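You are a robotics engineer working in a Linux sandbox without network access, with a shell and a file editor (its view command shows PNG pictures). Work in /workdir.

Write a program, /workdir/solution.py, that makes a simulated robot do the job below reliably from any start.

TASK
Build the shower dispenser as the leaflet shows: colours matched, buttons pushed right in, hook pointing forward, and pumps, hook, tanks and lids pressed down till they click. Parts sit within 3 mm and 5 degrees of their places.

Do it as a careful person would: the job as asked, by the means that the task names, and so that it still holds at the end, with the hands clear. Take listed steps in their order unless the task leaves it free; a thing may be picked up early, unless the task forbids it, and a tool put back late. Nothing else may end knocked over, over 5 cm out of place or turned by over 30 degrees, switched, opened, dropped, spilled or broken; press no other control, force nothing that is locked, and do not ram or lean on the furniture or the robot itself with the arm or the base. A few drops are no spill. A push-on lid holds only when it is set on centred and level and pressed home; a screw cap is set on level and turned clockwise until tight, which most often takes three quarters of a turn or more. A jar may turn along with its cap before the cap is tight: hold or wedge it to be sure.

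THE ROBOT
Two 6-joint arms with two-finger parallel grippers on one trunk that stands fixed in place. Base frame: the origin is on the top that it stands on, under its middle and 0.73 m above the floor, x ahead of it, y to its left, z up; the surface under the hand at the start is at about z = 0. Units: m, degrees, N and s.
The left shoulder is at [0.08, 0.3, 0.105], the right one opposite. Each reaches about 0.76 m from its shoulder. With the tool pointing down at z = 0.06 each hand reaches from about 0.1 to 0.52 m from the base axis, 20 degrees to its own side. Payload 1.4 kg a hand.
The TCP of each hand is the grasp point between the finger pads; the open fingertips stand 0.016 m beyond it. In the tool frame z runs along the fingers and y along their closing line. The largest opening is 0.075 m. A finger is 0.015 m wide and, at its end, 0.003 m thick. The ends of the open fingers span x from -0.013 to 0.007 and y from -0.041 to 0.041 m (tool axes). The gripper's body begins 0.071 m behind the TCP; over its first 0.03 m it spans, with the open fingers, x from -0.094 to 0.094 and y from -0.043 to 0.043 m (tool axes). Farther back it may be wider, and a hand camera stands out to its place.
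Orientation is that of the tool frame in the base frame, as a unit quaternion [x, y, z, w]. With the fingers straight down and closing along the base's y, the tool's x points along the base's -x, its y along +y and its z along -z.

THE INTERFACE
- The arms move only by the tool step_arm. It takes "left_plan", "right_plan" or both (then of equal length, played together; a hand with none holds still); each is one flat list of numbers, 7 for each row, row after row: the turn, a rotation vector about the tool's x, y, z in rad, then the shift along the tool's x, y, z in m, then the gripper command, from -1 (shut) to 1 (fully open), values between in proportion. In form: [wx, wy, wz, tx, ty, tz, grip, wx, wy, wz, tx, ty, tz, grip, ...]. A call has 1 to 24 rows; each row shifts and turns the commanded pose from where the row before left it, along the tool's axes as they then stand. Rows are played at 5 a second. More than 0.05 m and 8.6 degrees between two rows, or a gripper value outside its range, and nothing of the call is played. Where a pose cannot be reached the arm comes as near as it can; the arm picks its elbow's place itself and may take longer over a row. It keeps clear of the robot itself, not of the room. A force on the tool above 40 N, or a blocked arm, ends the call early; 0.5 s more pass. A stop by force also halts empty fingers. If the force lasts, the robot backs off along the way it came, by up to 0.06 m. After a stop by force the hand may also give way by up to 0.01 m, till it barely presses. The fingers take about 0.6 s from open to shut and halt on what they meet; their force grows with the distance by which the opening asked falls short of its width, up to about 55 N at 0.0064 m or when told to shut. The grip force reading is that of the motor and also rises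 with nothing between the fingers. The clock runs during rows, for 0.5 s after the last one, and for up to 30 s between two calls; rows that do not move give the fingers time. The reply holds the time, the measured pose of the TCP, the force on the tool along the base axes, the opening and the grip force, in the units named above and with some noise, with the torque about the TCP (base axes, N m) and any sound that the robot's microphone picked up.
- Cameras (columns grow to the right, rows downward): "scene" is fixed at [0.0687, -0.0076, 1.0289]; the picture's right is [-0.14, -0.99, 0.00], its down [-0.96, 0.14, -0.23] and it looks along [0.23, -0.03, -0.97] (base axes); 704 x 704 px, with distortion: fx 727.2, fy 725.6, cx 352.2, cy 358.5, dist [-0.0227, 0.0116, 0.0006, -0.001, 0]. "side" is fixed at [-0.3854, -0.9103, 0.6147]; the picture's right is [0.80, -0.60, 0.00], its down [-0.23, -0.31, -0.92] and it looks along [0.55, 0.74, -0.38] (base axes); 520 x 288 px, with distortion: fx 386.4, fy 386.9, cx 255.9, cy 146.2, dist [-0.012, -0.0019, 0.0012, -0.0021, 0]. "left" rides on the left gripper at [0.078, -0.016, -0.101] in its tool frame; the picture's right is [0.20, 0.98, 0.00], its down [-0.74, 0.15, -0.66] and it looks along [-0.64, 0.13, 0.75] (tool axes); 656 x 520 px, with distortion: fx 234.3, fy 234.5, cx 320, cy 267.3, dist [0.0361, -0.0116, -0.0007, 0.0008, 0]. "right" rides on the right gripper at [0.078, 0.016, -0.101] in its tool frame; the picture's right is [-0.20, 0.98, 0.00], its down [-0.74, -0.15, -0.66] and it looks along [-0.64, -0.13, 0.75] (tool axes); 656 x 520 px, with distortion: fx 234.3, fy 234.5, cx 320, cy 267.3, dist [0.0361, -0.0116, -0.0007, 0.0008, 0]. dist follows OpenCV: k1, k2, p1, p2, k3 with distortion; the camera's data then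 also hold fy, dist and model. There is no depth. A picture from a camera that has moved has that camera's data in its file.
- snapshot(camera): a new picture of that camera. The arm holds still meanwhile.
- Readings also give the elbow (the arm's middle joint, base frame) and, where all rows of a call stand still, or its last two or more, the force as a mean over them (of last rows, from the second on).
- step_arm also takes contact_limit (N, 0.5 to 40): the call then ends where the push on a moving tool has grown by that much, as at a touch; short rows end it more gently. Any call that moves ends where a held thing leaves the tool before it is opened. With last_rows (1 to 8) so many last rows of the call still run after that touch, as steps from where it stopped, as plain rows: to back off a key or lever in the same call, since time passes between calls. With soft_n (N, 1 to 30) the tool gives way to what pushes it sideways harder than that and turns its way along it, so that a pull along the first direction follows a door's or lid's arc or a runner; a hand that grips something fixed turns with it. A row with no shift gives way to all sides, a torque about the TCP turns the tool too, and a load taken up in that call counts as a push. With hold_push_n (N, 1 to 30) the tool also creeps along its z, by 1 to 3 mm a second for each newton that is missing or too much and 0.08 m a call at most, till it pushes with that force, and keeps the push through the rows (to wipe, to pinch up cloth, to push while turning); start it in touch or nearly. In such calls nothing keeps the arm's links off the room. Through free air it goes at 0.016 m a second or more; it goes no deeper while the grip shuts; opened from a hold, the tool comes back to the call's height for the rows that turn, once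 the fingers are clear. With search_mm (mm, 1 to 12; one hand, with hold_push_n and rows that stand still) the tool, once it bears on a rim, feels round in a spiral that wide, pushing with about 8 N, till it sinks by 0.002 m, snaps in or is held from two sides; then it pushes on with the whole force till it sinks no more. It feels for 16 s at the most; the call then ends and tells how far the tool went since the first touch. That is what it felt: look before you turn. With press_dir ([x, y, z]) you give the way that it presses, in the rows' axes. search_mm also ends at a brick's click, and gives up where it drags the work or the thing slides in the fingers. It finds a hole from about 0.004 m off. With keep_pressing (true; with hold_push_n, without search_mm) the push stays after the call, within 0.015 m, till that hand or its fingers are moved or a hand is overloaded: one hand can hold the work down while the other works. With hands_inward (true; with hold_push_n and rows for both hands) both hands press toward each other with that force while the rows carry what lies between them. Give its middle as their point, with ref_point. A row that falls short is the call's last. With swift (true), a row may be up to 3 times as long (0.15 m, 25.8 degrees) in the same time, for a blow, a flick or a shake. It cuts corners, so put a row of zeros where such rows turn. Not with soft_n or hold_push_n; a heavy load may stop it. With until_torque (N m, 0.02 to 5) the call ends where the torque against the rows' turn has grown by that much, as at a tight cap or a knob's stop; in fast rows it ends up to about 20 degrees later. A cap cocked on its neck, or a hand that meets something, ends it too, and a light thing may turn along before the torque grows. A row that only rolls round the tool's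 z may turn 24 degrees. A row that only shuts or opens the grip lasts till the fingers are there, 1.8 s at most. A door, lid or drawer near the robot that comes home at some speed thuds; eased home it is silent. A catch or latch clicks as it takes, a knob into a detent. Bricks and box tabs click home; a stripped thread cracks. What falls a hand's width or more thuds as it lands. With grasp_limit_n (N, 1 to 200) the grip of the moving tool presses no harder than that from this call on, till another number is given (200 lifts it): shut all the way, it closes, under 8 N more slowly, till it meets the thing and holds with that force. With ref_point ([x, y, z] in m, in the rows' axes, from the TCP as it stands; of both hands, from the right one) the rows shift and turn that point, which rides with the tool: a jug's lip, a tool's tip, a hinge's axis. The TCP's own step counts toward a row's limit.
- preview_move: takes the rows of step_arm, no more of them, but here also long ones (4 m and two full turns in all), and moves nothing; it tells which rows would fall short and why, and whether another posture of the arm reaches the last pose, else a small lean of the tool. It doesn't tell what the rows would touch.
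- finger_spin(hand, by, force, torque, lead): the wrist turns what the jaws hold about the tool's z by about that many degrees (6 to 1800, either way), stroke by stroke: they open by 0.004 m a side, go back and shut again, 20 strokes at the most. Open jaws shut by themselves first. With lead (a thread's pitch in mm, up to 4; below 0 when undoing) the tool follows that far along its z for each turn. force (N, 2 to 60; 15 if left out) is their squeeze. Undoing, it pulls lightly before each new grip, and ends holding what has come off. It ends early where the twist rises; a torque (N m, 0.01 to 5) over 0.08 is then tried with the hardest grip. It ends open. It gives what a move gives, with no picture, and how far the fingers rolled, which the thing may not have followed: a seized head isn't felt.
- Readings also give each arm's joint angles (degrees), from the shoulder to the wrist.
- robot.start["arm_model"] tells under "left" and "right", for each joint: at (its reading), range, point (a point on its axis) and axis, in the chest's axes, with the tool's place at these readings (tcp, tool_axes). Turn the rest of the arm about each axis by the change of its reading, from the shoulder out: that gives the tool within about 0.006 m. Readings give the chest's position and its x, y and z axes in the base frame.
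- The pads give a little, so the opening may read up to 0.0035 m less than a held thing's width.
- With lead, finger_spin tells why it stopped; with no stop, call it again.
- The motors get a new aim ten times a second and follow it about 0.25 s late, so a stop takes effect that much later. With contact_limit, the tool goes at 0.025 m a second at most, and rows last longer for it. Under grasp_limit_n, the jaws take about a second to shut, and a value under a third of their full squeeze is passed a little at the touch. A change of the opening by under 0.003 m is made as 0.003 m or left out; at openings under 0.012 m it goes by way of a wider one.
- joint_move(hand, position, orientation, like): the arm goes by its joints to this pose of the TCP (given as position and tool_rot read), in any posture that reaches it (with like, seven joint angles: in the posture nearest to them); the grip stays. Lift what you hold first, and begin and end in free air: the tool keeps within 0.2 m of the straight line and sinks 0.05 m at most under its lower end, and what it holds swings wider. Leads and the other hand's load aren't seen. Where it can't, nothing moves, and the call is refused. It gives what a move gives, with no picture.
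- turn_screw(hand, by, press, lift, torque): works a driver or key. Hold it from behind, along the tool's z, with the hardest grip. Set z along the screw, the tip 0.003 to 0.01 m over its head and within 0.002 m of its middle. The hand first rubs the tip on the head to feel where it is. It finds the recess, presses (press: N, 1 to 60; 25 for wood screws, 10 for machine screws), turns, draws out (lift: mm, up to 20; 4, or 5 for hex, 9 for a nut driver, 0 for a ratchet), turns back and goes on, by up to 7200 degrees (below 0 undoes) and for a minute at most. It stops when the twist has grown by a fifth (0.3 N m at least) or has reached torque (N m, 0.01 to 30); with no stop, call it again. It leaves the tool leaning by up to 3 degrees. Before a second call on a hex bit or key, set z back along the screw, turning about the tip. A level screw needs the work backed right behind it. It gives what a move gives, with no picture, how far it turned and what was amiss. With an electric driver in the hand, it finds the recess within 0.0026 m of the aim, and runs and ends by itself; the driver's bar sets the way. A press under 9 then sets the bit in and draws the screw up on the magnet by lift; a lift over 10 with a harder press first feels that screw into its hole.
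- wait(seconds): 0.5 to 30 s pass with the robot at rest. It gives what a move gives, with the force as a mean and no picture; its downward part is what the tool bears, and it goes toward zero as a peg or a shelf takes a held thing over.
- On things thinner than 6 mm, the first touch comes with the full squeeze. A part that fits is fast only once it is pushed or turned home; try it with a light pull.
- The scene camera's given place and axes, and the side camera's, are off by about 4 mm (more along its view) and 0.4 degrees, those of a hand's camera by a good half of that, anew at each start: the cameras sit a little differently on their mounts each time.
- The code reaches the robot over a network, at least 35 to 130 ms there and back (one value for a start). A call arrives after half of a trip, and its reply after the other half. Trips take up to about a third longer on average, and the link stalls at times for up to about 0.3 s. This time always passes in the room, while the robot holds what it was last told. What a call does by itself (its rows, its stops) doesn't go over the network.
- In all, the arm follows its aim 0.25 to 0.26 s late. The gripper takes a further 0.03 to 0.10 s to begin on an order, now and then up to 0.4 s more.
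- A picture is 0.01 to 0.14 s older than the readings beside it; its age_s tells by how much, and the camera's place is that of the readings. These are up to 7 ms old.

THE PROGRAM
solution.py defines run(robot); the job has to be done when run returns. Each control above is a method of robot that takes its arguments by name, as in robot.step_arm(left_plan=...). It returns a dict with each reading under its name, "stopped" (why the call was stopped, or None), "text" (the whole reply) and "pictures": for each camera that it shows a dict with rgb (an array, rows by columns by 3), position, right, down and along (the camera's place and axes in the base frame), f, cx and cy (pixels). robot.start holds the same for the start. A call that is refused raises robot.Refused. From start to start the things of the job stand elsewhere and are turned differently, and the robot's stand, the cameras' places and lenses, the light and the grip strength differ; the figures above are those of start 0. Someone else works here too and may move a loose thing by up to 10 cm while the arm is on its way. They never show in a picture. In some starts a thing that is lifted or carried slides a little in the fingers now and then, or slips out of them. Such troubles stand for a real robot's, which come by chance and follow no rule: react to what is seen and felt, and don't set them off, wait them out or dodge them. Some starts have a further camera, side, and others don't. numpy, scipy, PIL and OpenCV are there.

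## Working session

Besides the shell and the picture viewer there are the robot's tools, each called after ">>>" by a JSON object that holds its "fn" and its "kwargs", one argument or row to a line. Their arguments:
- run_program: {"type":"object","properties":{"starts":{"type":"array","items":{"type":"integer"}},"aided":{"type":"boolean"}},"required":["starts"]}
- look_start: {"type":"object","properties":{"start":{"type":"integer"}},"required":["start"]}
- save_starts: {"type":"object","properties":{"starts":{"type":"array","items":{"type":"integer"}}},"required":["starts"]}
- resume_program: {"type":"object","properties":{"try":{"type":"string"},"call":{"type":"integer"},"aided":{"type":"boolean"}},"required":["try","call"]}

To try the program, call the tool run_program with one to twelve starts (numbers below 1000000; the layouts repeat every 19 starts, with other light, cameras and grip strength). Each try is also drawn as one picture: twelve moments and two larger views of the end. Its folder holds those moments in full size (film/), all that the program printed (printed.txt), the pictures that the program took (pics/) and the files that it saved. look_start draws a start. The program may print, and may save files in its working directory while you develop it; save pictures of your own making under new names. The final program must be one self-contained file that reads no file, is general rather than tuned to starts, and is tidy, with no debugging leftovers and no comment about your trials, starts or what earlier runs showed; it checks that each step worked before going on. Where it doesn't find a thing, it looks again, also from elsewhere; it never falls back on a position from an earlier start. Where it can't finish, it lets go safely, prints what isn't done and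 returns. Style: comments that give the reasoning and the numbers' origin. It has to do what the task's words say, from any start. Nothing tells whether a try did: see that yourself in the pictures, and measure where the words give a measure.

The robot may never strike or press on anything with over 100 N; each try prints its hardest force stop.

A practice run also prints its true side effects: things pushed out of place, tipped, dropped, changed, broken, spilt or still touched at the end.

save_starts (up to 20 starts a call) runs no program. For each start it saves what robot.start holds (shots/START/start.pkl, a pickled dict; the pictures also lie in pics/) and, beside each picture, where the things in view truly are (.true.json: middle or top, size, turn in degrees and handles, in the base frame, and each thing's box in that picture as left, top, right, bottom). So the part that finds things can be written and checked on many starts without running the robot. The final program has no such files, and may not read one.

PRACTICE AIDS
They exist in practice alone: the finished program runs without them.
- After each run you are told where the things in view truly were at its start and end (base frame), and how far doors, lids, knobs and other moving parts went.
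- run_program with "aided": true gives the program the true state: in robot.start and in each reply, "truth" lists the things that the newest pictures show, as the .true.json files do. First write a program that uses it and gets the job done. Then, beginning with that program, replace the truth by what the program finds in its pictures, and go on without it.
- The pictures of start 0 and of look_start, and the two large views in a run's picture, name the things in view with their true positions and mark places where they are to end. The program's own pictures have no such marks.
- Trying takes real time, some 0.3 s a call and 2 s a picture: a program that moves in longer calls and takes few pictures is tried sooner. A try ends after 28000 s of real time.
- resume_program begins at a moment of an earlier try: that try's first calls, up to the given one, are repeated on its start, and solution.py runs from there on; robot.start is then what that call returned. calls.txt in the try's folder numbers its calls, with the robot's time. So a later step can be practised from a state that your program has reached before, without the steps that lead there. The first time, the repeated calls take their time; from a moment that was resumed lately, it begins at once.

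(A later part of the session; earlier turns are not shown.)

```bash
mkdir -p /workdir/dev && cd /workdir/dev && cat > kin0.py <<'EOF'
import numpy as np, pickle, time
from scipy.spatial.transform import Rotation as Rot
D=np.pi/180
def mk(R=np.eye(3),p=(0,0,0)):
    T=np.eye(4);T[:3,:3]=R;T[:3,3]=p;return T
def inv(T):
    return mk(T[:3,:3].T,-T[:3,:3].T@T[:3,3])
def rv(v): return Rot.from_rotvec(v).as_matrix()
def rlog(R): return Rot.from_matrix(R).as_rotvec()
def Rx(a): return rv([a,0,0])
def Ry(a): return rv([0,a,0])
def Rz(a): return rv([0,0,a])
SIDE={'left':1,'right':-1}
L1,L2,OFF,L3,L4,LX=0.264,0.2522,13.76*D,0.074,0.1663,0.044
# canonical joints: yaw, shoulder, elbow, pitch, side tilt, roll
def canon(hand,q7):
    s=SIDE[hand]; q=np.array(q7,float)*D
    return np.array([-s*q[0],q[1],q[3],q[4],-s*(q[5]-90*D),-s*q[6]])
def lims(hand):
    lo=np.array([-148,-88,2,-88,-88,-118.]);hi=np.array([173,118,175,88,88,118.])
    if hand=='left': lo[0],hi[0]=-173,148
    return lo*D,hi*D
def fk(hand,q,allf=False):
    b=np.array([0.06,0.3*SIDE[hand],0.105]); R1=Rz(q[0])
    p2=b+R1@[0.02,0,0]
    p3=p2+R1@Ry(q[1])@[0,0,L1]
    p4=p3+R1@Ry(q[1]+q[2]-OFF)@[0,0,L2]
    R4=R1@Ry(q[1]+q[2]+q[3]); w=p4+R4@[0,0,L3]
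    R=R4@Rx(q[4])@Rz(q[5])
    T=mk(R,w+R@[LX,0,L4])
    return (T,[b,p2,p3,p4,w]) if allf else T
def ik(hand,T,margin=0):
    R=T[:3,:3]; w=T[:3,3]-R@[LX,0,L4]-[0.06,0.3*SIDE[hand],0.105]
    a=np.arctan2(w[1],w[0]); r=np.hypot(w[0],w[1])-0.02
    M=Rz(-a)@R
    ph=np.arctan2(M[0,2],M[2,2])
    if ph<-0.5*np.pi: ph+=2*np.pi
    t=-np.arcsin(np.clip(M[1,2],-1,1)); ro=np.arctan2(M[1,0],M[1,1])
    x,z=r-L3*np.sin(ph),w[2]-L3*np.cos(ph)
    c=(x*x+z*z-L1*L1-L2*L2)/(2*L1*L2)
    if abs(c)>1: return None
    e=np.arccos(c); s=np.arctan2(x,z)-np.arctan2(L2*np.sin(e),L1+L2*np.cos(e))
    q=np.array([a,s,e+OFF,ph-s-e-OFF,t,ro]); lo,hi=lims(hand)
    if np.any(q<lo+margin*D) or np.any(q>hi-margin*D): return None
    return q
def pose(r,h): return mk(Rot.from_quat(r[h+'_tool_rot']).as_matrix(),r[h+'_position'])
def cam_T(p): return mk(np.array([p['right'],p['down'],p['along']]).T,p['position'])
class Rob:
    def __init__(s,robot):
        s.r=robot; s.last=robot.start; s.log=[]; s.pics=[]
        s.cmd={h:pose(s.last,h) for h in SIDE}; s.grip={h:1.0 if s.last[h+'_finger_gap']>0.07 else -1.0 for h in SIDE}
    def call(s,name,**k):
        r=getattr(s.r,name)(**k)
        if 'left_position' in r: s.last=r
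        s.log.append((name,k,{a:b for a,b in r.items() if a!='pictures'},{h:s.cmd[h].copy() for h in SIDE}))
        return r
    def rows(s,h,Ts,g=None,**k):
        out=[]
        if g is not None: s.grip[h]=g
        for T in Ts:
            d=inv(s.cmd[h])@T; out.append(list(rlog(d[:3,:3]))+list(d[:3,3])+[s.grip[h]]); s.cmd[h]=T
        for i in range(0,len(out),24):
            r=s.call('step_arm',**{h+'_plan':[float(x) for row in out[i:i+24] for x in row]},**k)
            if r['stopped'] or 'out of reach' in r['text']:
                print('!!',r['stopped'],[l for l in r['text'].split('\n') if 'reach' in l]); s.cmd[h]=pose(r,h); break
        return r
    def line(s,h,T,step=0.02,ang=6,g=None,**k):
        A=s.cmd[h]; w=rlog(A[:3,:3].T@T[:3,:3]); d=T[:3,3]-A[:3,3]
        n=int(max(np.linalg.norm(d)/step,np.linalg.norm(w)/D/ang))+1
        return s.rows(h,[mk(A[:3,:3]@rv(w*i/n),A[:3,3]+d*i/n) for i in range(1,n+1)],g,**k)
    def joints(s,h,q):
        q0=ik(h,s.cmd[h],-3); A=s.cmd[h]
        for n in range(1,200):
            Ts=[fk(h,q0+(q-q0)*i/n) for i in range(n+1)]
            if all(np.linalg.norm(a[:3,3]-b[:3,3])<0.03 and np.linalg.norm(rlog(a[:3,:3].T@b[:3,:3]))<7*D for a,b in zip(Ts,Ts[1:])): break
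        return s.rows(h,Ts[1:]+[Ts[-1]])
    def snap(s,c,tag=''):
        r=s.r.snapshot(camera=c); p=r['pictures'][c]
        s.pics.append(dict(cam=c,tag=tag,pic=p,state={a:b for a,b in s.last.items() if a!='pictures'},truth=r.get('truth'),cmd={h:s.cmd[h].copy() for h in SIDE})); return p
    def save(s): pickle.dump(dict(log=s.log,pics=s.pics),open('log.pkl','wb'))
def CAM(h):
    s=SIDE[h]; a=np.array([-0.64,0.13*s,0.75]);r=np.array([0.2*s,0.98,0]);a/=np.linalg.norm(a);r-=a*(a@r);r/=np.linalg.norm(r)
    return mk(np.array([r,np.cross(a,r),a]).T,[0.078,-0.016*s,-0.101])
EOF
python3 -c "
from kin0 import *
for i in [0,1,4,13]:
  d=pickle.load(open(f'../shots/{i}/start.pkl','rb'))
  for h in SIDE:
    q=canon(h,d['arm_model'][h]['at']); T=fk(h,q); P=pose(d,h)
    print(np.round((inv(P)@T)[:3,3]*1000,2),np.round(rlog((inv(P)@T)[:3,:3])/D,2),np.round((ik(h,P)-q)/D,2))
    C=inv(P)@cam_T(d['pictures'][h]); print('   cam',np.round(C[:3,3],4),np.round(C[:3,2],4),np.round(C[:3,0],4))
"

```

```text
[0.2  0.14 0.19] [ 0.07  0.02 -0.01] [-0.05  0.03 -0.09  0.04 -0.07 -0.04]
   cam [ 0.0772 -0.015  -0.1001] [-0.6426  0.1338  0.7545] [0.2056 0.9786 0.0016]
[0.   0.2  0.12] [ 0.04  0.08 -0.04] [-0.05 -0.08  0.08 -0.08 -0.04 -0.01]
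   cam [ 0.0784  0.0156 -0.1   ] [-0.6423 -0.1322  0.755 ] [-0.1998  0.9799  0.0015]
[-0.05 -0.25  0.19] [ 0.06  0.02 -0.01] [ 0.01 -0.03 -0.    0.01 -0.06  0.02]
   cam [ 0.0772 -0.0162 -0.1002] [-0.6439  0.1338  0.7535] [0.2047 0.9788 0.0013]
[-0.   -0.03  0.18] [-0.07 -0.04 -0.06] [ 0.03  0.05 -0.1   0.1   0.06  0.09]
   cam [ 0.0787  0.0157 -0.0998] [-0.645  -0.1304  0.753 ] [-0.2002  0.9798 -0.0017]
[0.09 0.05 0.08] [ 0.09 -0.09  0.07] [-0.04  0.11 -0.16  0.14 -0.09 -0.1 ]
   cam [ 0.0781 -0.0168 -0.0999] [-0.6432  0.1306  0.7546] [0.201  0.9796 0.0018]
[ 0.   -0.03  0.14] [ 0.04 -0.1  -0.04] [-0.02  0.1  -0.16  0.16 -0.04  0.02]
   cam [ 0.0787  0.0168 -0.0998] [-0.643 -0.134  0.754] [-0.203   0.9792  0.001 ]
[-0.06  0.09  0.03] [-0.03 -0.01 -0.04] [-0.01 -0.    0.    0.01  0.03  0.03]
   cam [ 0.0768 -0.0162 -0.1   ] [-0.6428  0.1346  0.754 ] [ 2.044e-01  9.789e-01 -5.000e-04]
[ 0.02  0.04 -0.05] [-0.03  0.    0.05] [ 0.01  0.    0.   -0.01  0.02 -0.04]
   cam [ 0.0791  0.0159 -0.1   ] [-0.643  -0.1327  0.7543] [-2.027e-01  9.792e-01 -5.000e-04]
```

```bash
cd /workdir/dev && cat >> kin0.py <<'EOF'
def hand_pts():
    P=[[x,y,z] for x in(-0.015,0.01) for y in(-0.042,0.042) for z in (0.016,)]
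    P+=[[x,y,z] for x in(-0.095,-0.05,0.0,0.015) for y in(-0.06,0,0.06) for z in (-0.06,-0.1)]
    P+=[[0.078+x,y,-0.101+z] for x in(-0.02,0.02) for y in(-0.035,0.035) for z in (-0.02,0.02)]
    P+=[[-0.044+x,y,z] for x in(-0.04,0.04) for y in(-0.04,0.04) for z in (-0.15,-0.2,-0.27)]
    return np.array(P)
HP=hand_pts()
def view(h,target,campos,boxes,n=6000,seed=0,up=(0.15,0.7)):
    rng=np.random.default_rng(seed); best=None; C=CAM(h); target=np.array(target);campos=np.array(campos)
    for i in range(n):
        cp=campos+rng.normal(size=3)*0.02*(i/n)*2
        z=target-cp; z/=np.linalg.norm(z); x=np.cross(z,rng.normal(size=3)); x/=np.linalg.norm(x)
        R=np.array([x,np.cross(z,x),z]).T@Rx(-rng.uniform(*up))@Ry(rng.normal()*0.25)
        T=mk(R,cp)@inv(C); q=ik(h,T,4)
        if q is None: continue
        P=HP@T[:3,:3].T+T[:3,3]
        if any(np.any(np.all((P>lo)&(P<hi),1)) for lo,hi in boxes): continue
        v=R.T@z
        c=np.linalg.norm(cp-campos)+0.03*abs(v[0])+0.03*abs(v[1]+0.4)+0.003*abs(q[5])
        if best is None or c<best[0]: best=(c,q)
    return None if best is None else best[1]
EOF
cd /workdir; cat > solution.py <<'EOF'
import sys; sys.path.insert(0,'/workdir/dev')
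from kin0 import *
def run(robot):
    R=Rob(robot)
    boxes=[([-1,-1,-1],[2,1,0.075]),([0.25,-0.13,0],[0.385,0.15,0.125]),([0.47,-0.25,0],[0.8,0.3,0.33]),([0.36,0.25,0],[0.46,0.36,0.135]),([-0.1,-0.07,0],[0.1,0.07,1])]
    boxes=[(np.array(a),np.array(b)) for a,b in boxes]
    home={h:np.array([0,-10,75,75,0,0])*D for h in SIDE}
    for h in SIDE: R.joints(h,home[h])
    for c in ['scene','side']: R.snap(c,'home')
    V={'right':[((0.318,0.0,0.06),(0.25,0.0,0.2)),((0.318,-0.06,0.06),(0.28,-0.06,0.2)),((0.318,0.06,0.06),(0.30,0.05,0.2)),
        ((0.28,-0.03,0.04),(0.16,-0.05,0.11)),((0.28,0.02,0.04),(0.16,0.02,0.10)),((0.318,-0.06,0.05),(0.28,-0.2,0.14)),((0.318,-0.06,0.05),(0.40,-0.15,0.18)),
        ((0.242,-0.149,0.02),(0.24,-0.15,0.13)),((0.242,-0.149,0.02),(0.18,-0.12,0.10)),((0.242,-0.149,0.02),(0.26,-0.22,0.10)),
        ((0.257,-0.278,0.02),(0.25,-0.27,0.13)),((0.257,-0.278,0.02),(0.19,-0.25,0.10)),((0.257,-0.278,0.02),(0.26,-0.2,0.10)),((0.257,-0.278,0.02),(0.26,-0.36,0.10)),((0.257,-0.278,0.02),(0.33,-0.3,0.12)),
        ((0.356,-0.303,0.02),(0.35,-0.3,0.13)),((0.356,-0.303,0.02),(0.29,-0.29,0.10)),
        ((0.366,-0.2,0.04),(0.36,-0.31,0.11)),((0.366,-0.14,0.04),(0.37,-0.06,0.15)),((0.366,-0.174,0.04),(0.36,-0.17,0.18))],
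       'left':[((0.318,0.03,0.06),(0.26,0.05,0.2)),((0.318,0.06,0.05),(0.27,0.2,0.14)),((0.28,0.05,0.04),(0.16,0.07,0.10)),
        ((0.40,0.168,0.04),(0.28,0.19,0.10)),((0.412,0.305,0.06),(0.40,0.305,0.22)),((0.336,0.217,0.02),(0.33,0.22,0.13)),((0.336,0.217,0.02),(0.30,0.15,0.10)),((0.31,0.34,0.02),(0.23,0.33,0.10)),((0.255,0.2,0.02),(0.25,0.2,0.12)),((0.255,0.2,0.02),(0.2,0.25,0.10))]}
    for h in V:
        for i,(t,c) in enumerate(V[h]):
            q=view(h,t,c,boxes,3000)
            if q is None: print('none',h,i); continue
            T=fk(h,q); print(h,i,np.round(q/D),np.round((T@CAM(h))[:3,3],3))
            qh=q.copy(); qh[1]-=12*D; qh[2]-=12*D
            R.joints(h,qh); R.joints(h,q); R.snap(h,f'{i}'); R.joints(h,qh)
        R.joints(h,home[h])
    for g in (0.5,0,-0.5,-1):
        for h in SIDE:
            R.rows(h,[R.cmd[h]]*4,g); R.snap(h,f'g{g}')
    R.save()
EOF
```

```text
(no output)
```

>>> {"fn": "run_program", "kwargs": {
  "starts": [0]
}}

```text
start 0: the program ran to its end; ended at 242 s after 142 calls; force stops 0; side effects: none; picture: runs/003_start0/film.png
truly, at the start (base frame, m): blue push button middle [0.257, -0.278, 0.023], turned 70.0 degrees; pink push button middle [0.255, 0.2, 0.023], turned 135.0 degrees; green push button middle [0.196, 0.261, 0.023], turned 82.0 degrees; pump unit middle [0.488, 0.269, 0.012], turned 53.0 degrees; blue shampoo tank middle [0.366, -0.174, 0.039], turned 85.0 degrees; blue tank lid middle [0.31, 0.34, 0.021], turned -80.0 degrees; pump unit middle [0.336, 0.217, 0.024], turned 64.0 degrees; pink conditioner tank middle [0.412, 0.305, 0.06], turned -90.0 degrees; pink tank lid middle [0.448, -0.261, 0.021], turned -148.0 degrees; pump unit middle [0.356, -0.303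, 0.024], turned 158.0 degrees; green body wash tank middle [0.408, 0.168, 0.039], turned 168.0 degrees; green tank lid middle [0.322, -0.25, 0.021], turned -90.0 degrees; flannel hook middle [0.242, -0.149, 0.02], turned -110.0 degrees; small yellow t-shirt middle [0.407, 0.529, 0.028], its own corners (two of the hem, then the upper outer ends) [[0.344, 0.547, 0.002], [0.373, 0.46, 0.002], [0.403, 0.433, 0.001], [0.363, 0.611, 0.001]], the middle of its top edge [0.507, 0.508, 0.002], 20% lying open; brown work board middle [0.322, 0.025, 0.01], turned -90.0 degrees; dispenser body middle [0.318, 0.012, 0.057], turned -90.0 degrees
truly, at the end (base frame, m): blue push button middle [0.257, -0.278, 0.023], turned 70.0 degrees; pink push button middle [0.255, 0.2, 0.023], turned 135.0 degrees; green push button middle [0.196, 0.261, 0.023], turned 82.0 degrees; pump unit middle [0.488, 0.269, 0.012], turned 53.0 degrees; blue shampoo tank middle [0.366, -0.174, 0.039], turned 85.0 degrees; blue tank lid middle [0.31, 0.34, 0.021], turned -80.0 degrees; pump unit middle [0.336, 0.217, 0.024], turned 64.0 degrees; pink conditioner tank middle [0.412, 0.305, 0.06], turned -90.0 degrees; pink tank lid middle [0.448, -0.261, 0.021], turned -148.0 degrees; pump unit middle [0.356, -0.303, 0.024], turned 158.0 degrees; green body wash tank middle [0.408, 0.168, 0.039], turned 168.0 degrees; green tank lid middle [0.322, -0.25, 0.021], turned -90.0 degrees; flannel hook middle [0.242, -0.149, 0.02], turned -110.0 degrees; small yellow t-shirt middle [0.407, 0.529, 0.028], its own corners (two of the hem, then the upper outer ends) [[0.344, 0.547, 0.002], [0.373, 0.46, 0.002], [0.403, 0.433, 0.001], [0.363, 0.611, 0.001]], the middle of its top edge [0.507, 0.508, 0.002],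 20% lying open; dispenser body middle [0.318, 0.012, 0.057], turned -90.0 degrees; brown work board middle [0.322, 0.025, 0.01], turned -90.0 degrees
right 0 [47. 21. 75. 59. 14. 39.] [0.248 0.009 0.206]
right 1 [ 32.  -7. 115.  42.  11.  66.] [ 0.252 -0.058  0.194]
right 2 [50. 34. 55. 74.  9. 49.] [0.243 0.055 0.224]
right 3 [ 56.   5. 101.  78.  16.  68.] [ 0.121 -0.036  0.192]
right 4 [81. 33. 79. 69. 57.  4.] [ 0.146 -0.018  0.163]
right 5 [ 17.  -1. 116.  30. -46. -19.] [ 0.282 -0.202  0.139]
right 6 [ 32.  13.  87.  64. -39. -89.] [ 0.402 -0.15   0.181]
right 7 [  4. -11. 120.  76. -11.  82.] [ 0.261 -0.152  0.227]
right 8 [ 48.  -8. 119.  81.  37.  81.] [ 0.143 -0.119  0.139]
right 9 [  45.  -12.  120.   73.  -21. -106.] [ 0.287 -0.203  0.168]
right 10 [  9.  -8. 117.  61.  -1.  -5.] [ 0.195 -0.272  0.186]
right 11 [ 13. -34. 140.  38.  18.  21.] [ 0.177 -0.237  0.127]
right 12 [ 26. -16. 125.  67.  45.  82.] [ 0.232 -0.174  0.126]
right 13 [  -1.  -10.  120.   80.  -31. -108.] [ 0.273 -0.375  0.143]
right 14 [ 15.   2. 107.  75. -15. -98.] [ 0.345 -0.331  0.177]
right 15 [  1.  13.  94.  63.  -4. -13.] [ 0.295 -0.302  0.186]
right 16 [ -1. -20. 134.  20.   5.  14.] [ 0.262 -0.264  0.126]
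right 17 [  3.   3. 112.  56. -52. -92.] [ 0.36 -0.31  0.11]
right 18 [25. 18. 90. 74. 20. 99.] [ 0.367 -0.058  0.165]
right 19 [ 7. 20. 87. 74.  5. 56.] [ 0.349 -0.16   0.193]
left 0 [-41.  16.  81.  63.  -6. -33.] [0.243 0.043 0.219]
left 1 [-49. -39. 151.  13.  16.  76.] [0.271 0.198 0.14 ]
left 2 [-66.  19.  85.  67. -25.   2.] [0.181 0.068 0.197]
left 3 [-13. -15. 134.   7.   1. -13.] [0.281 0.201 0.117]
left 4 [-23.   5. 109.  62. -15. 104.] [0.4   0.305 0.221]
left 5 [-47. -15. 120.  56. -12.  61.] [0.259 0.246 0.221]
left 6 [-14. -15. 123.  52. -18. -71.] [0.27  0.152 0.167]
left 7 [ 19. -34. 141.  27.  21.  12.] [0.194 0.33  0.125]
none left 8
left 9 [-22. -31. 139.  33.   6.  17.] [0.187 0.263 0.127]
```

```bash
cd /workdir/dev && cat > mont.py <<'EOF'
import pickle,cv2,numpy as np,sys
def mont(ims,cols,out,labels=None):
    H=max(i.shape[0] for i in ims);W=max(i.shape[1] for i in ims)
    rows=(len(ims)+cols-1)//cols; M=np.zeros((rows*H,cols*W,3),np.uint8)
    for k,im in enumerate(ims):
        y,x=k//cols*H,k%cols*W; M[y:y+im.shape[0],x:x+im.shape[1]]=im
        if labels: cv2.putText(M,str(labels[k]),(x+5,y+20),0,0.6,(255,255,0),2)
    cv2.imwrite(out,M[:,:,::-1])
EOF
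python3 -c "
from mont import *
P=pickle.load(open('../runs/003_start0/log.pkl','rb'))['pics']
print([(i,p['cam'],p['tag']) for i,p in enumerate(P)])
mont([P[i]['pic']['rgb'] for i in [2,3,5,6,7,8]],3,'../v/a.png',[2,3,5,6,7,8])
I=[10,11,13,18,19,20]
mont([P[i]['pic']['rgb'] for i in I],3,'../v/b.png',I)
"
```

```text
[(0, 'scene', 'home'), (1, 'side', 'home'), (2, 'right', '0'), (3, 'right', '1'), (4, 'right', '2'), (5, 'right', '3'), (6, 'right', '4'), (7, 'right', '5'), (8, 'right', '6'), (9, 'right', '7'), (10, 'right', '8'), (11, 'right', '9'), (12, 'right', '10'), (13, 'right', '11'), (14, 'right', '12'), (15, 'right', '13'), (16, 'right', '14'), (17, 'right', '15'), (18, 'right', '16'), (19, 'right', '17'), (20, 'right', '18'), (21, 'right', '19'), (22, 'left', '0'), (23, 'left', '1'), (24, 'left', '2'), (25, 'left', '3'), (26, 'left', '4'), (27, 'left', '5'), (28, 'left', '6'), (29, 'left', '7'), (30, 'left', '9'), (31, 'left', 'g0.5'), (32, 'right', 'g0.5'), (33, 'left', 'g0'), (34, 'right', 'g0'), (35, 'left', 'g-0.5'), (36, 'right', 'g-0.5'), (37, 'left', 'g-1'), (38, 'right', 'g-1')]
```

View /workdir/v/a.png

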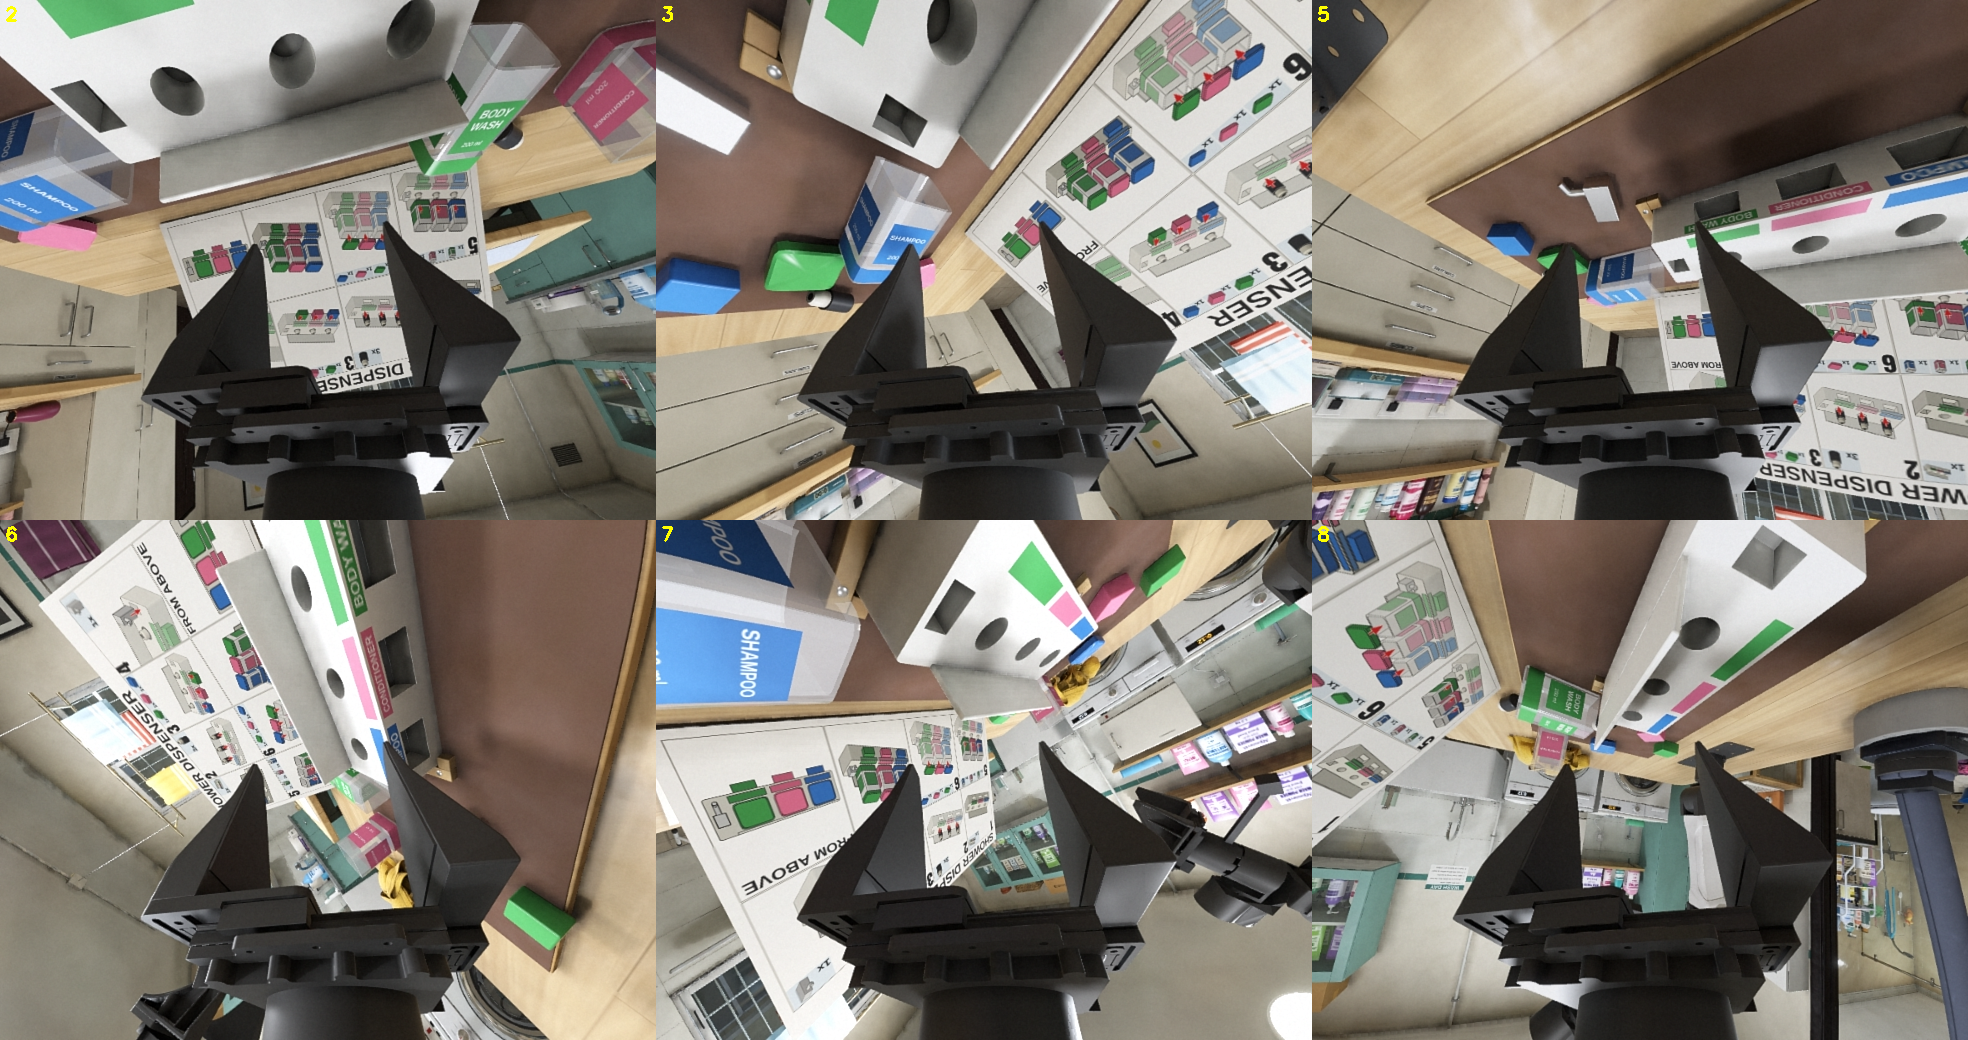

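View /workdir/v/b.png

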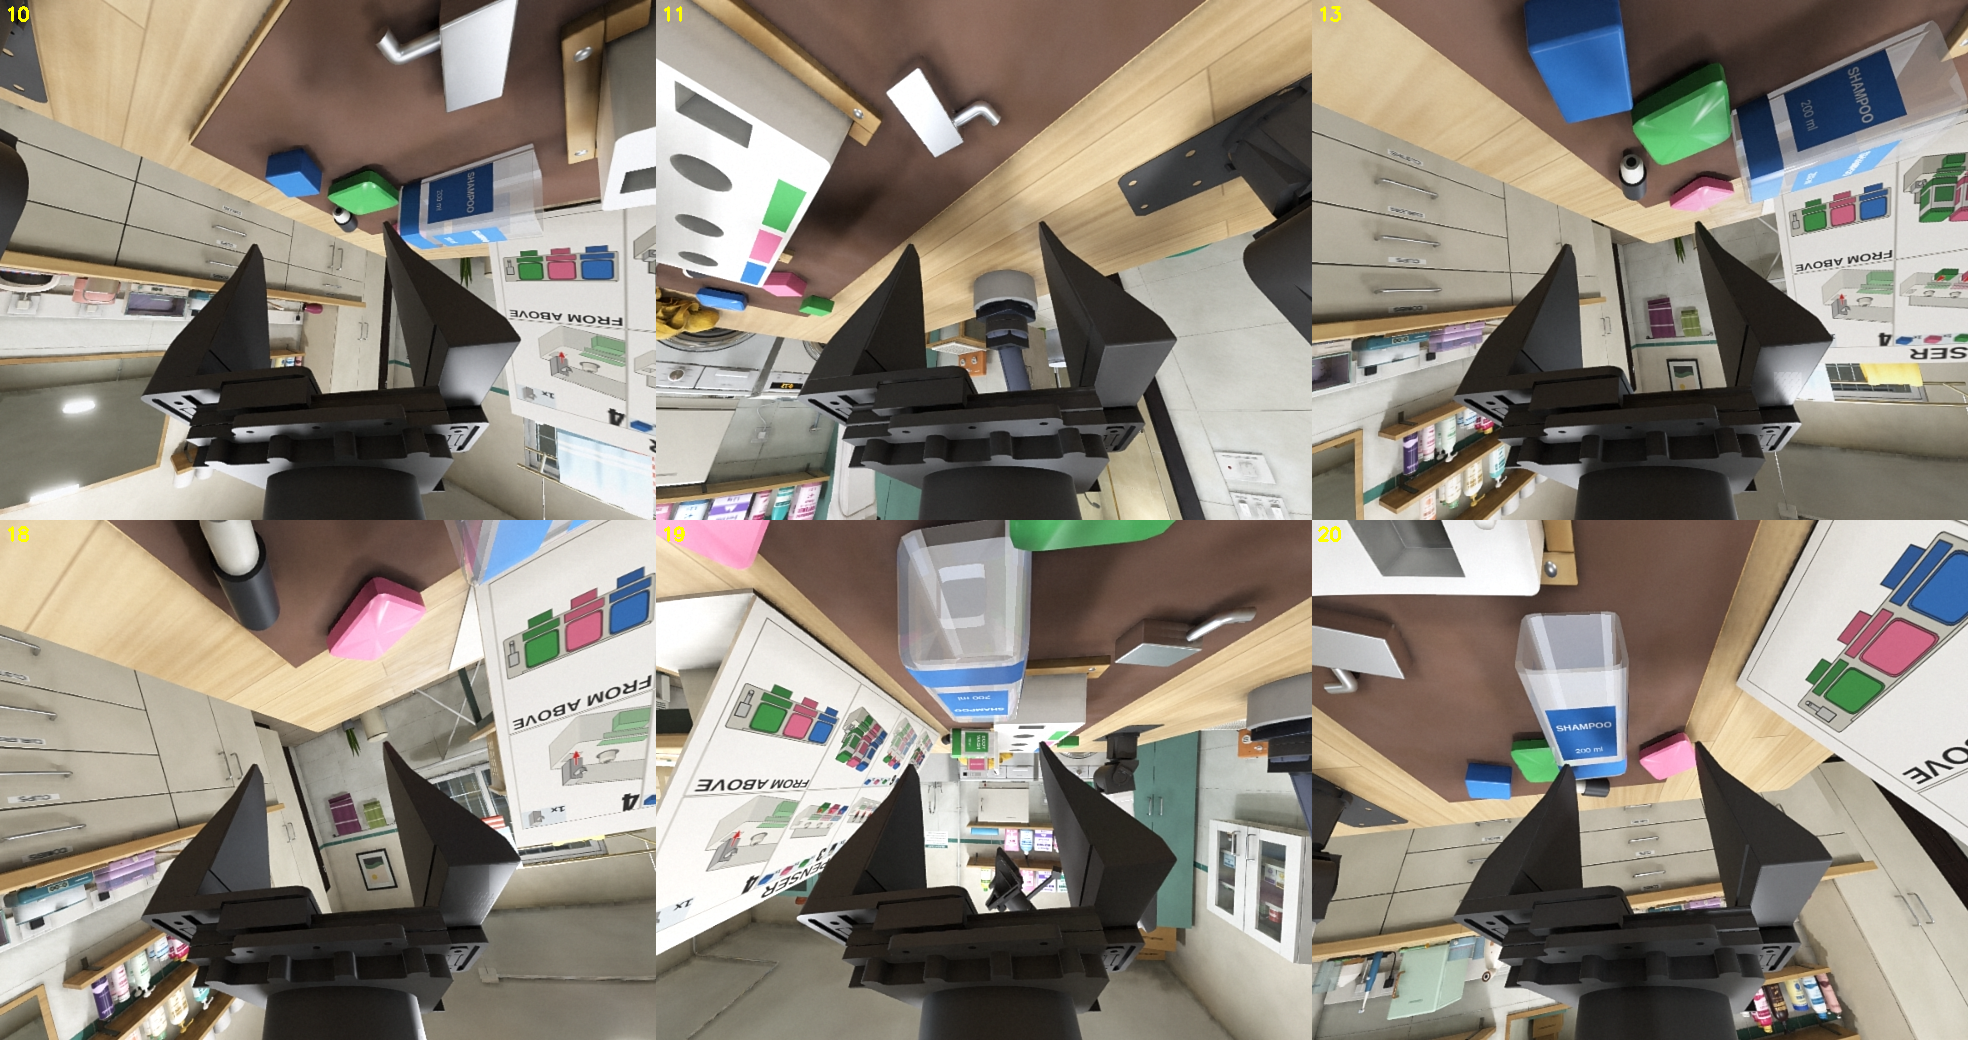

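```bash
cd /workdir/dev && python3 -c "
from mont import *
P=pickle.load(open('../runs/003_start0/log.pkl','rb'))['pics']
def cr(i,x,y,w=200,h=160,s=3): return cv2.resize(P[i]['pic']['rgb'][y:y+h,x:x+w],None,fx=s,fy=s,interpolation=cv2.INTER_CUBIC)
I=[12,14,15,16,17,21,23,25,26,27,28,29]
mont([P[i]['pic']['rgb'][:330] for i in I],3,'../v/a.png',I)
mont([cr(19,210,0),cr(10,350,0),cr(11,190,30),cr(13,200,0),cr(13,270,90),cr(18,150,0)],3,'../v/b.png')
"
```

```text
(no output)
```

View /workdir/v/a.png

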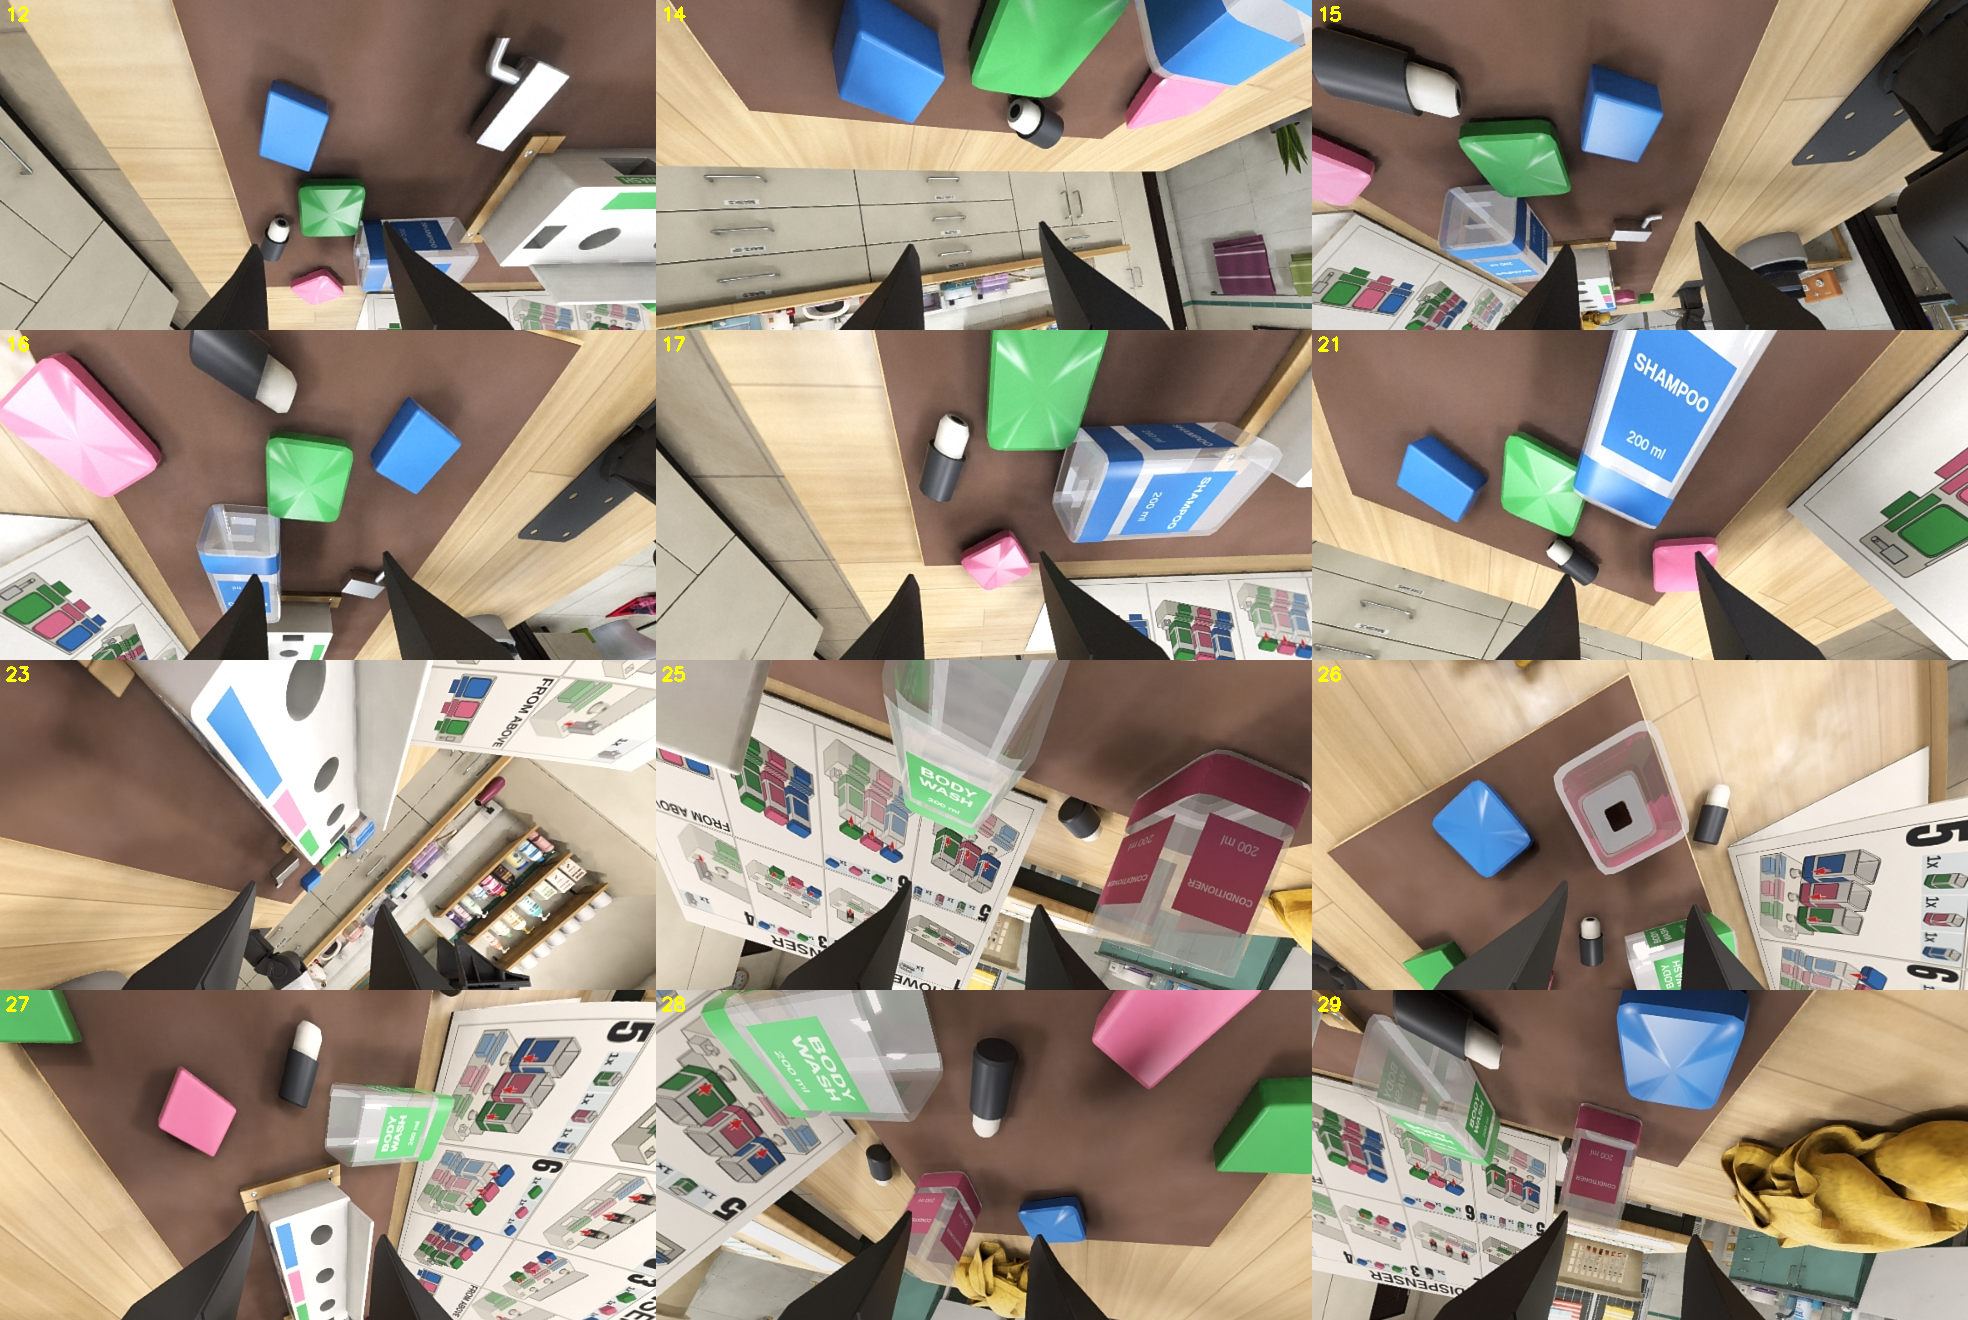

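View /workdir/v/b.png

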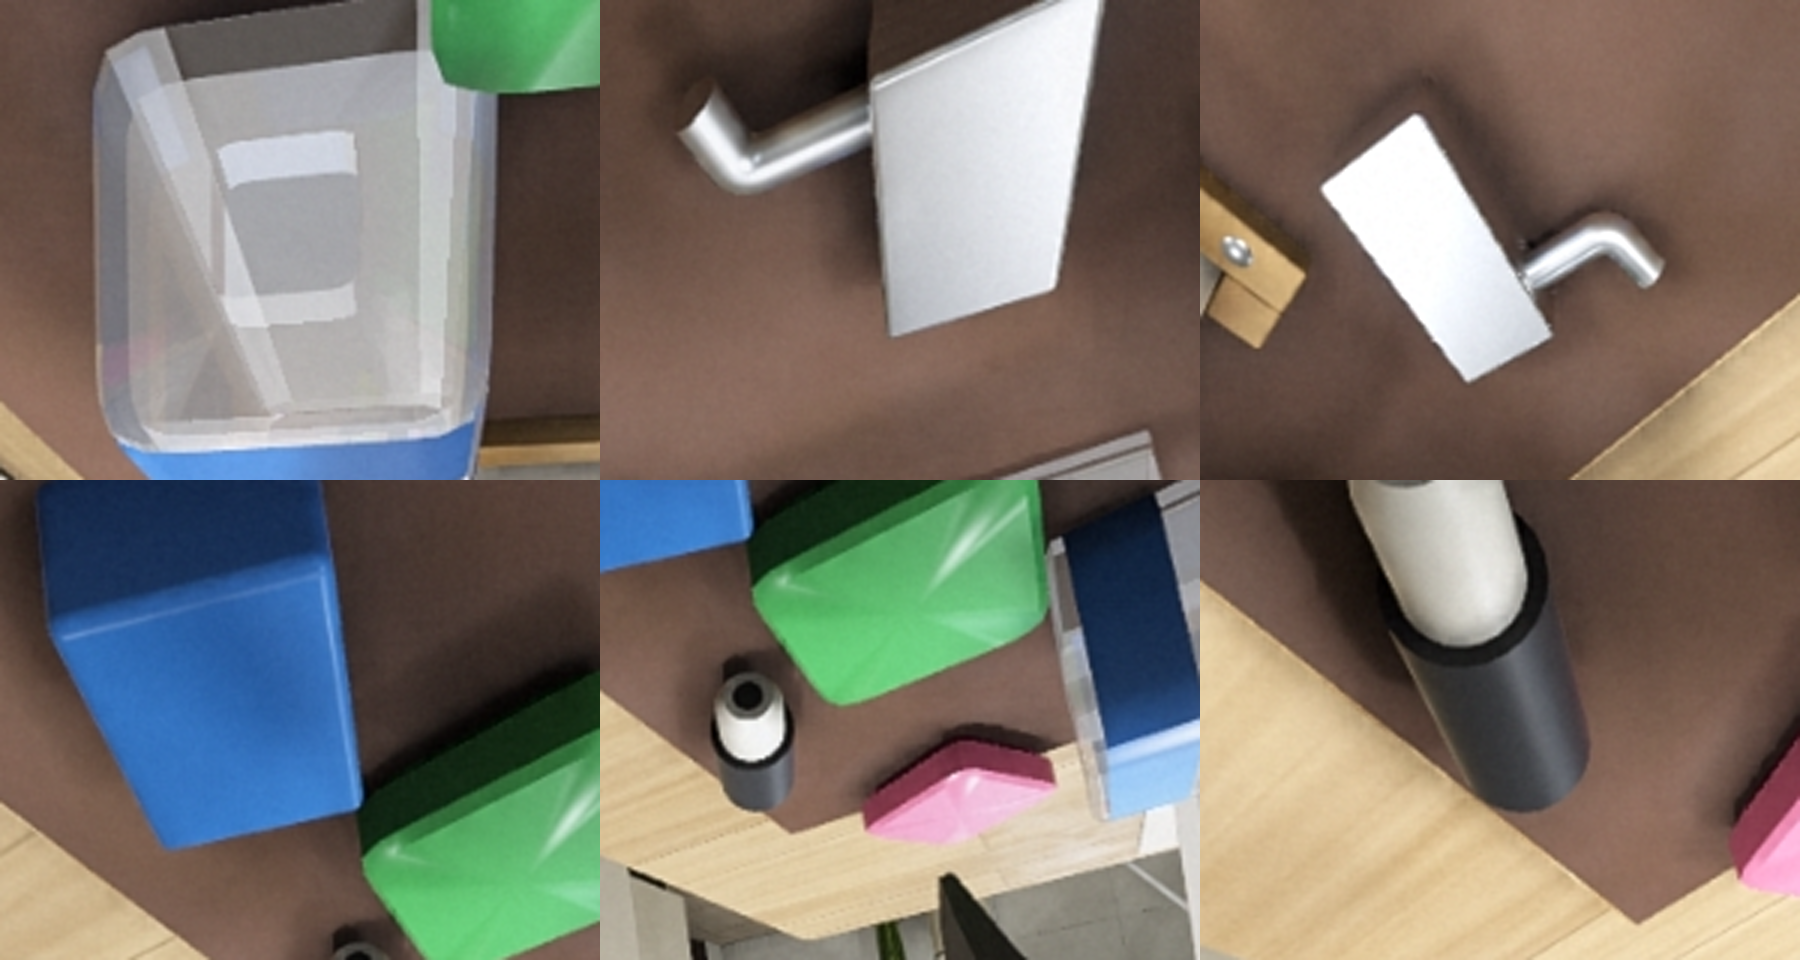

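```bash
cd /workdir/dev && cat > cam0.py <<'EOF'
from kin0 import *
import cv2
def K(p): return np.array([[p['f'],0,p['cx']],[0,p.get('fy',p['f']),p['cy']],[0,0,1.]])
def proj(p,T,X):
    c=(np.asarray(X,float)-T[:3,3])@T[:3,:3]; z=np.maximum(c[...,2],1e-3); x,y=c[...,0]/z,c[...,1]/z
    k1,k2,p1,p2,k3=p['dist']; r=np.minimum(x*x+y*y,3.6); f=1+r*(k1+r*(k2+r*k3))
    return np.stack([p['f']*(x*f+2*p1*x*y+p2*(r+2*x*x))+p['cx'],p['fy']*(y*f+p1*(r+2*y*y)+2*p2*x*y)+p['cy']],-1)
def rays(p,T,uv):
    n=cv2.undistortPointsIter(np.array(uv,float).reshape(-1,1,2),K(p),np.array(p['dist']),None,None,(3,30,1e-9))[:,0]
    return np.c_[n,np.ones(len(n))]@T[:3,:3].T
def onz(p,T,uv,z):
    d=rays(p,T,uv); return T[:3,3]+d*((z-T[2,3])/d[:,2])[:,None]
def zoom(p,x,y,w,h,s,grid=10):
    im=cv2.resize(p['rgb'][y:y+h,x:x+w],None,fx=s,fy=s,interpolation=cv2.INTER_CUBIC).copy()
    return im
EOF
python3 -c "
from cam0 import *
from mont import *
d=pickle.load(open('../shots/0/start.pkl','rb')); p=d['pictures']['scene']; T=cam_T(p)
f=lambda L:(np.array(L)+0.5)/3-0.5+[50,220]
c=np.array([0.318,0.012,0])
print(np.round(1000*(onz(p,T,f([(630,394),(767,375),(903,356),(577,465),(697,450),(700,476),(581,492),(715,447),(834,431),(853,428),(971,411),(982,325),(1016,321),(1022,371),(988,376),(569,503),(1042,440),(1022,273)]),0.062)-c),1))
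print(np.round(1000*(onz(p,T,f([(546,315),(966,256)]),0.102)-c),1))
print(np.round(1000*(onz(p,T,f([(537,339),(559,550),(609,544),(1021,483),(1070,476),(1036,270)]),0.02)-c),1))
P=pickle.load(open('../runs/003_start0/log.pkl','rb'))['pics']
mont([zoom(P[5]['pic'],310,90,346,220,3),zoom(P[24]['pic'],60,0,346,220,3)[:,:],zoom(P[2]['pic'],30,0,500,220,2),zoom(P[22]['pic'],100,0,500,220,2)],2,'../v/a.png')
"
```

```text
[[   5.3   71.5   62. ]
 [   5.2    8.5   62. ]
 [   5.2  -54.4   62. ]
 [ -24.3   99.1   62. ]
 [ -25.2   44.4   62. ]
 [ -37.3   44.5   62. ]
 [ -37.    98.7   62. ]
 [ -24.9   36.2   62. ]
 [ -25.3  -18.3   62. ]
 [ -25.1  -27.    62. ]
 [ -25.   -81.4   62. ]
 [  14.6  -92.5   62. ]
 [  14.3 -108.3   62. ]
 [  -9.7 -107.3   62. ]
 [  -9.8  -91.5   62. ]
 [ -41.2  104.6   62. ]
 [ -43.  -111.2   62. ]
 [  36.7 -114.6   62. ]]
[[ 35.9 100.4 102. ]
 [ 36.3 -87.3 102. ]]
[[  49.8  116.5   20. ]
 [ -53.9  117.    20. ]
 [ -54.4   93.5   20. ]
 [ -53.2 -102.1   20. ]
 [ -53.2 -125.6   20. ]
 [  49.7 -125.7   20. ]]
```

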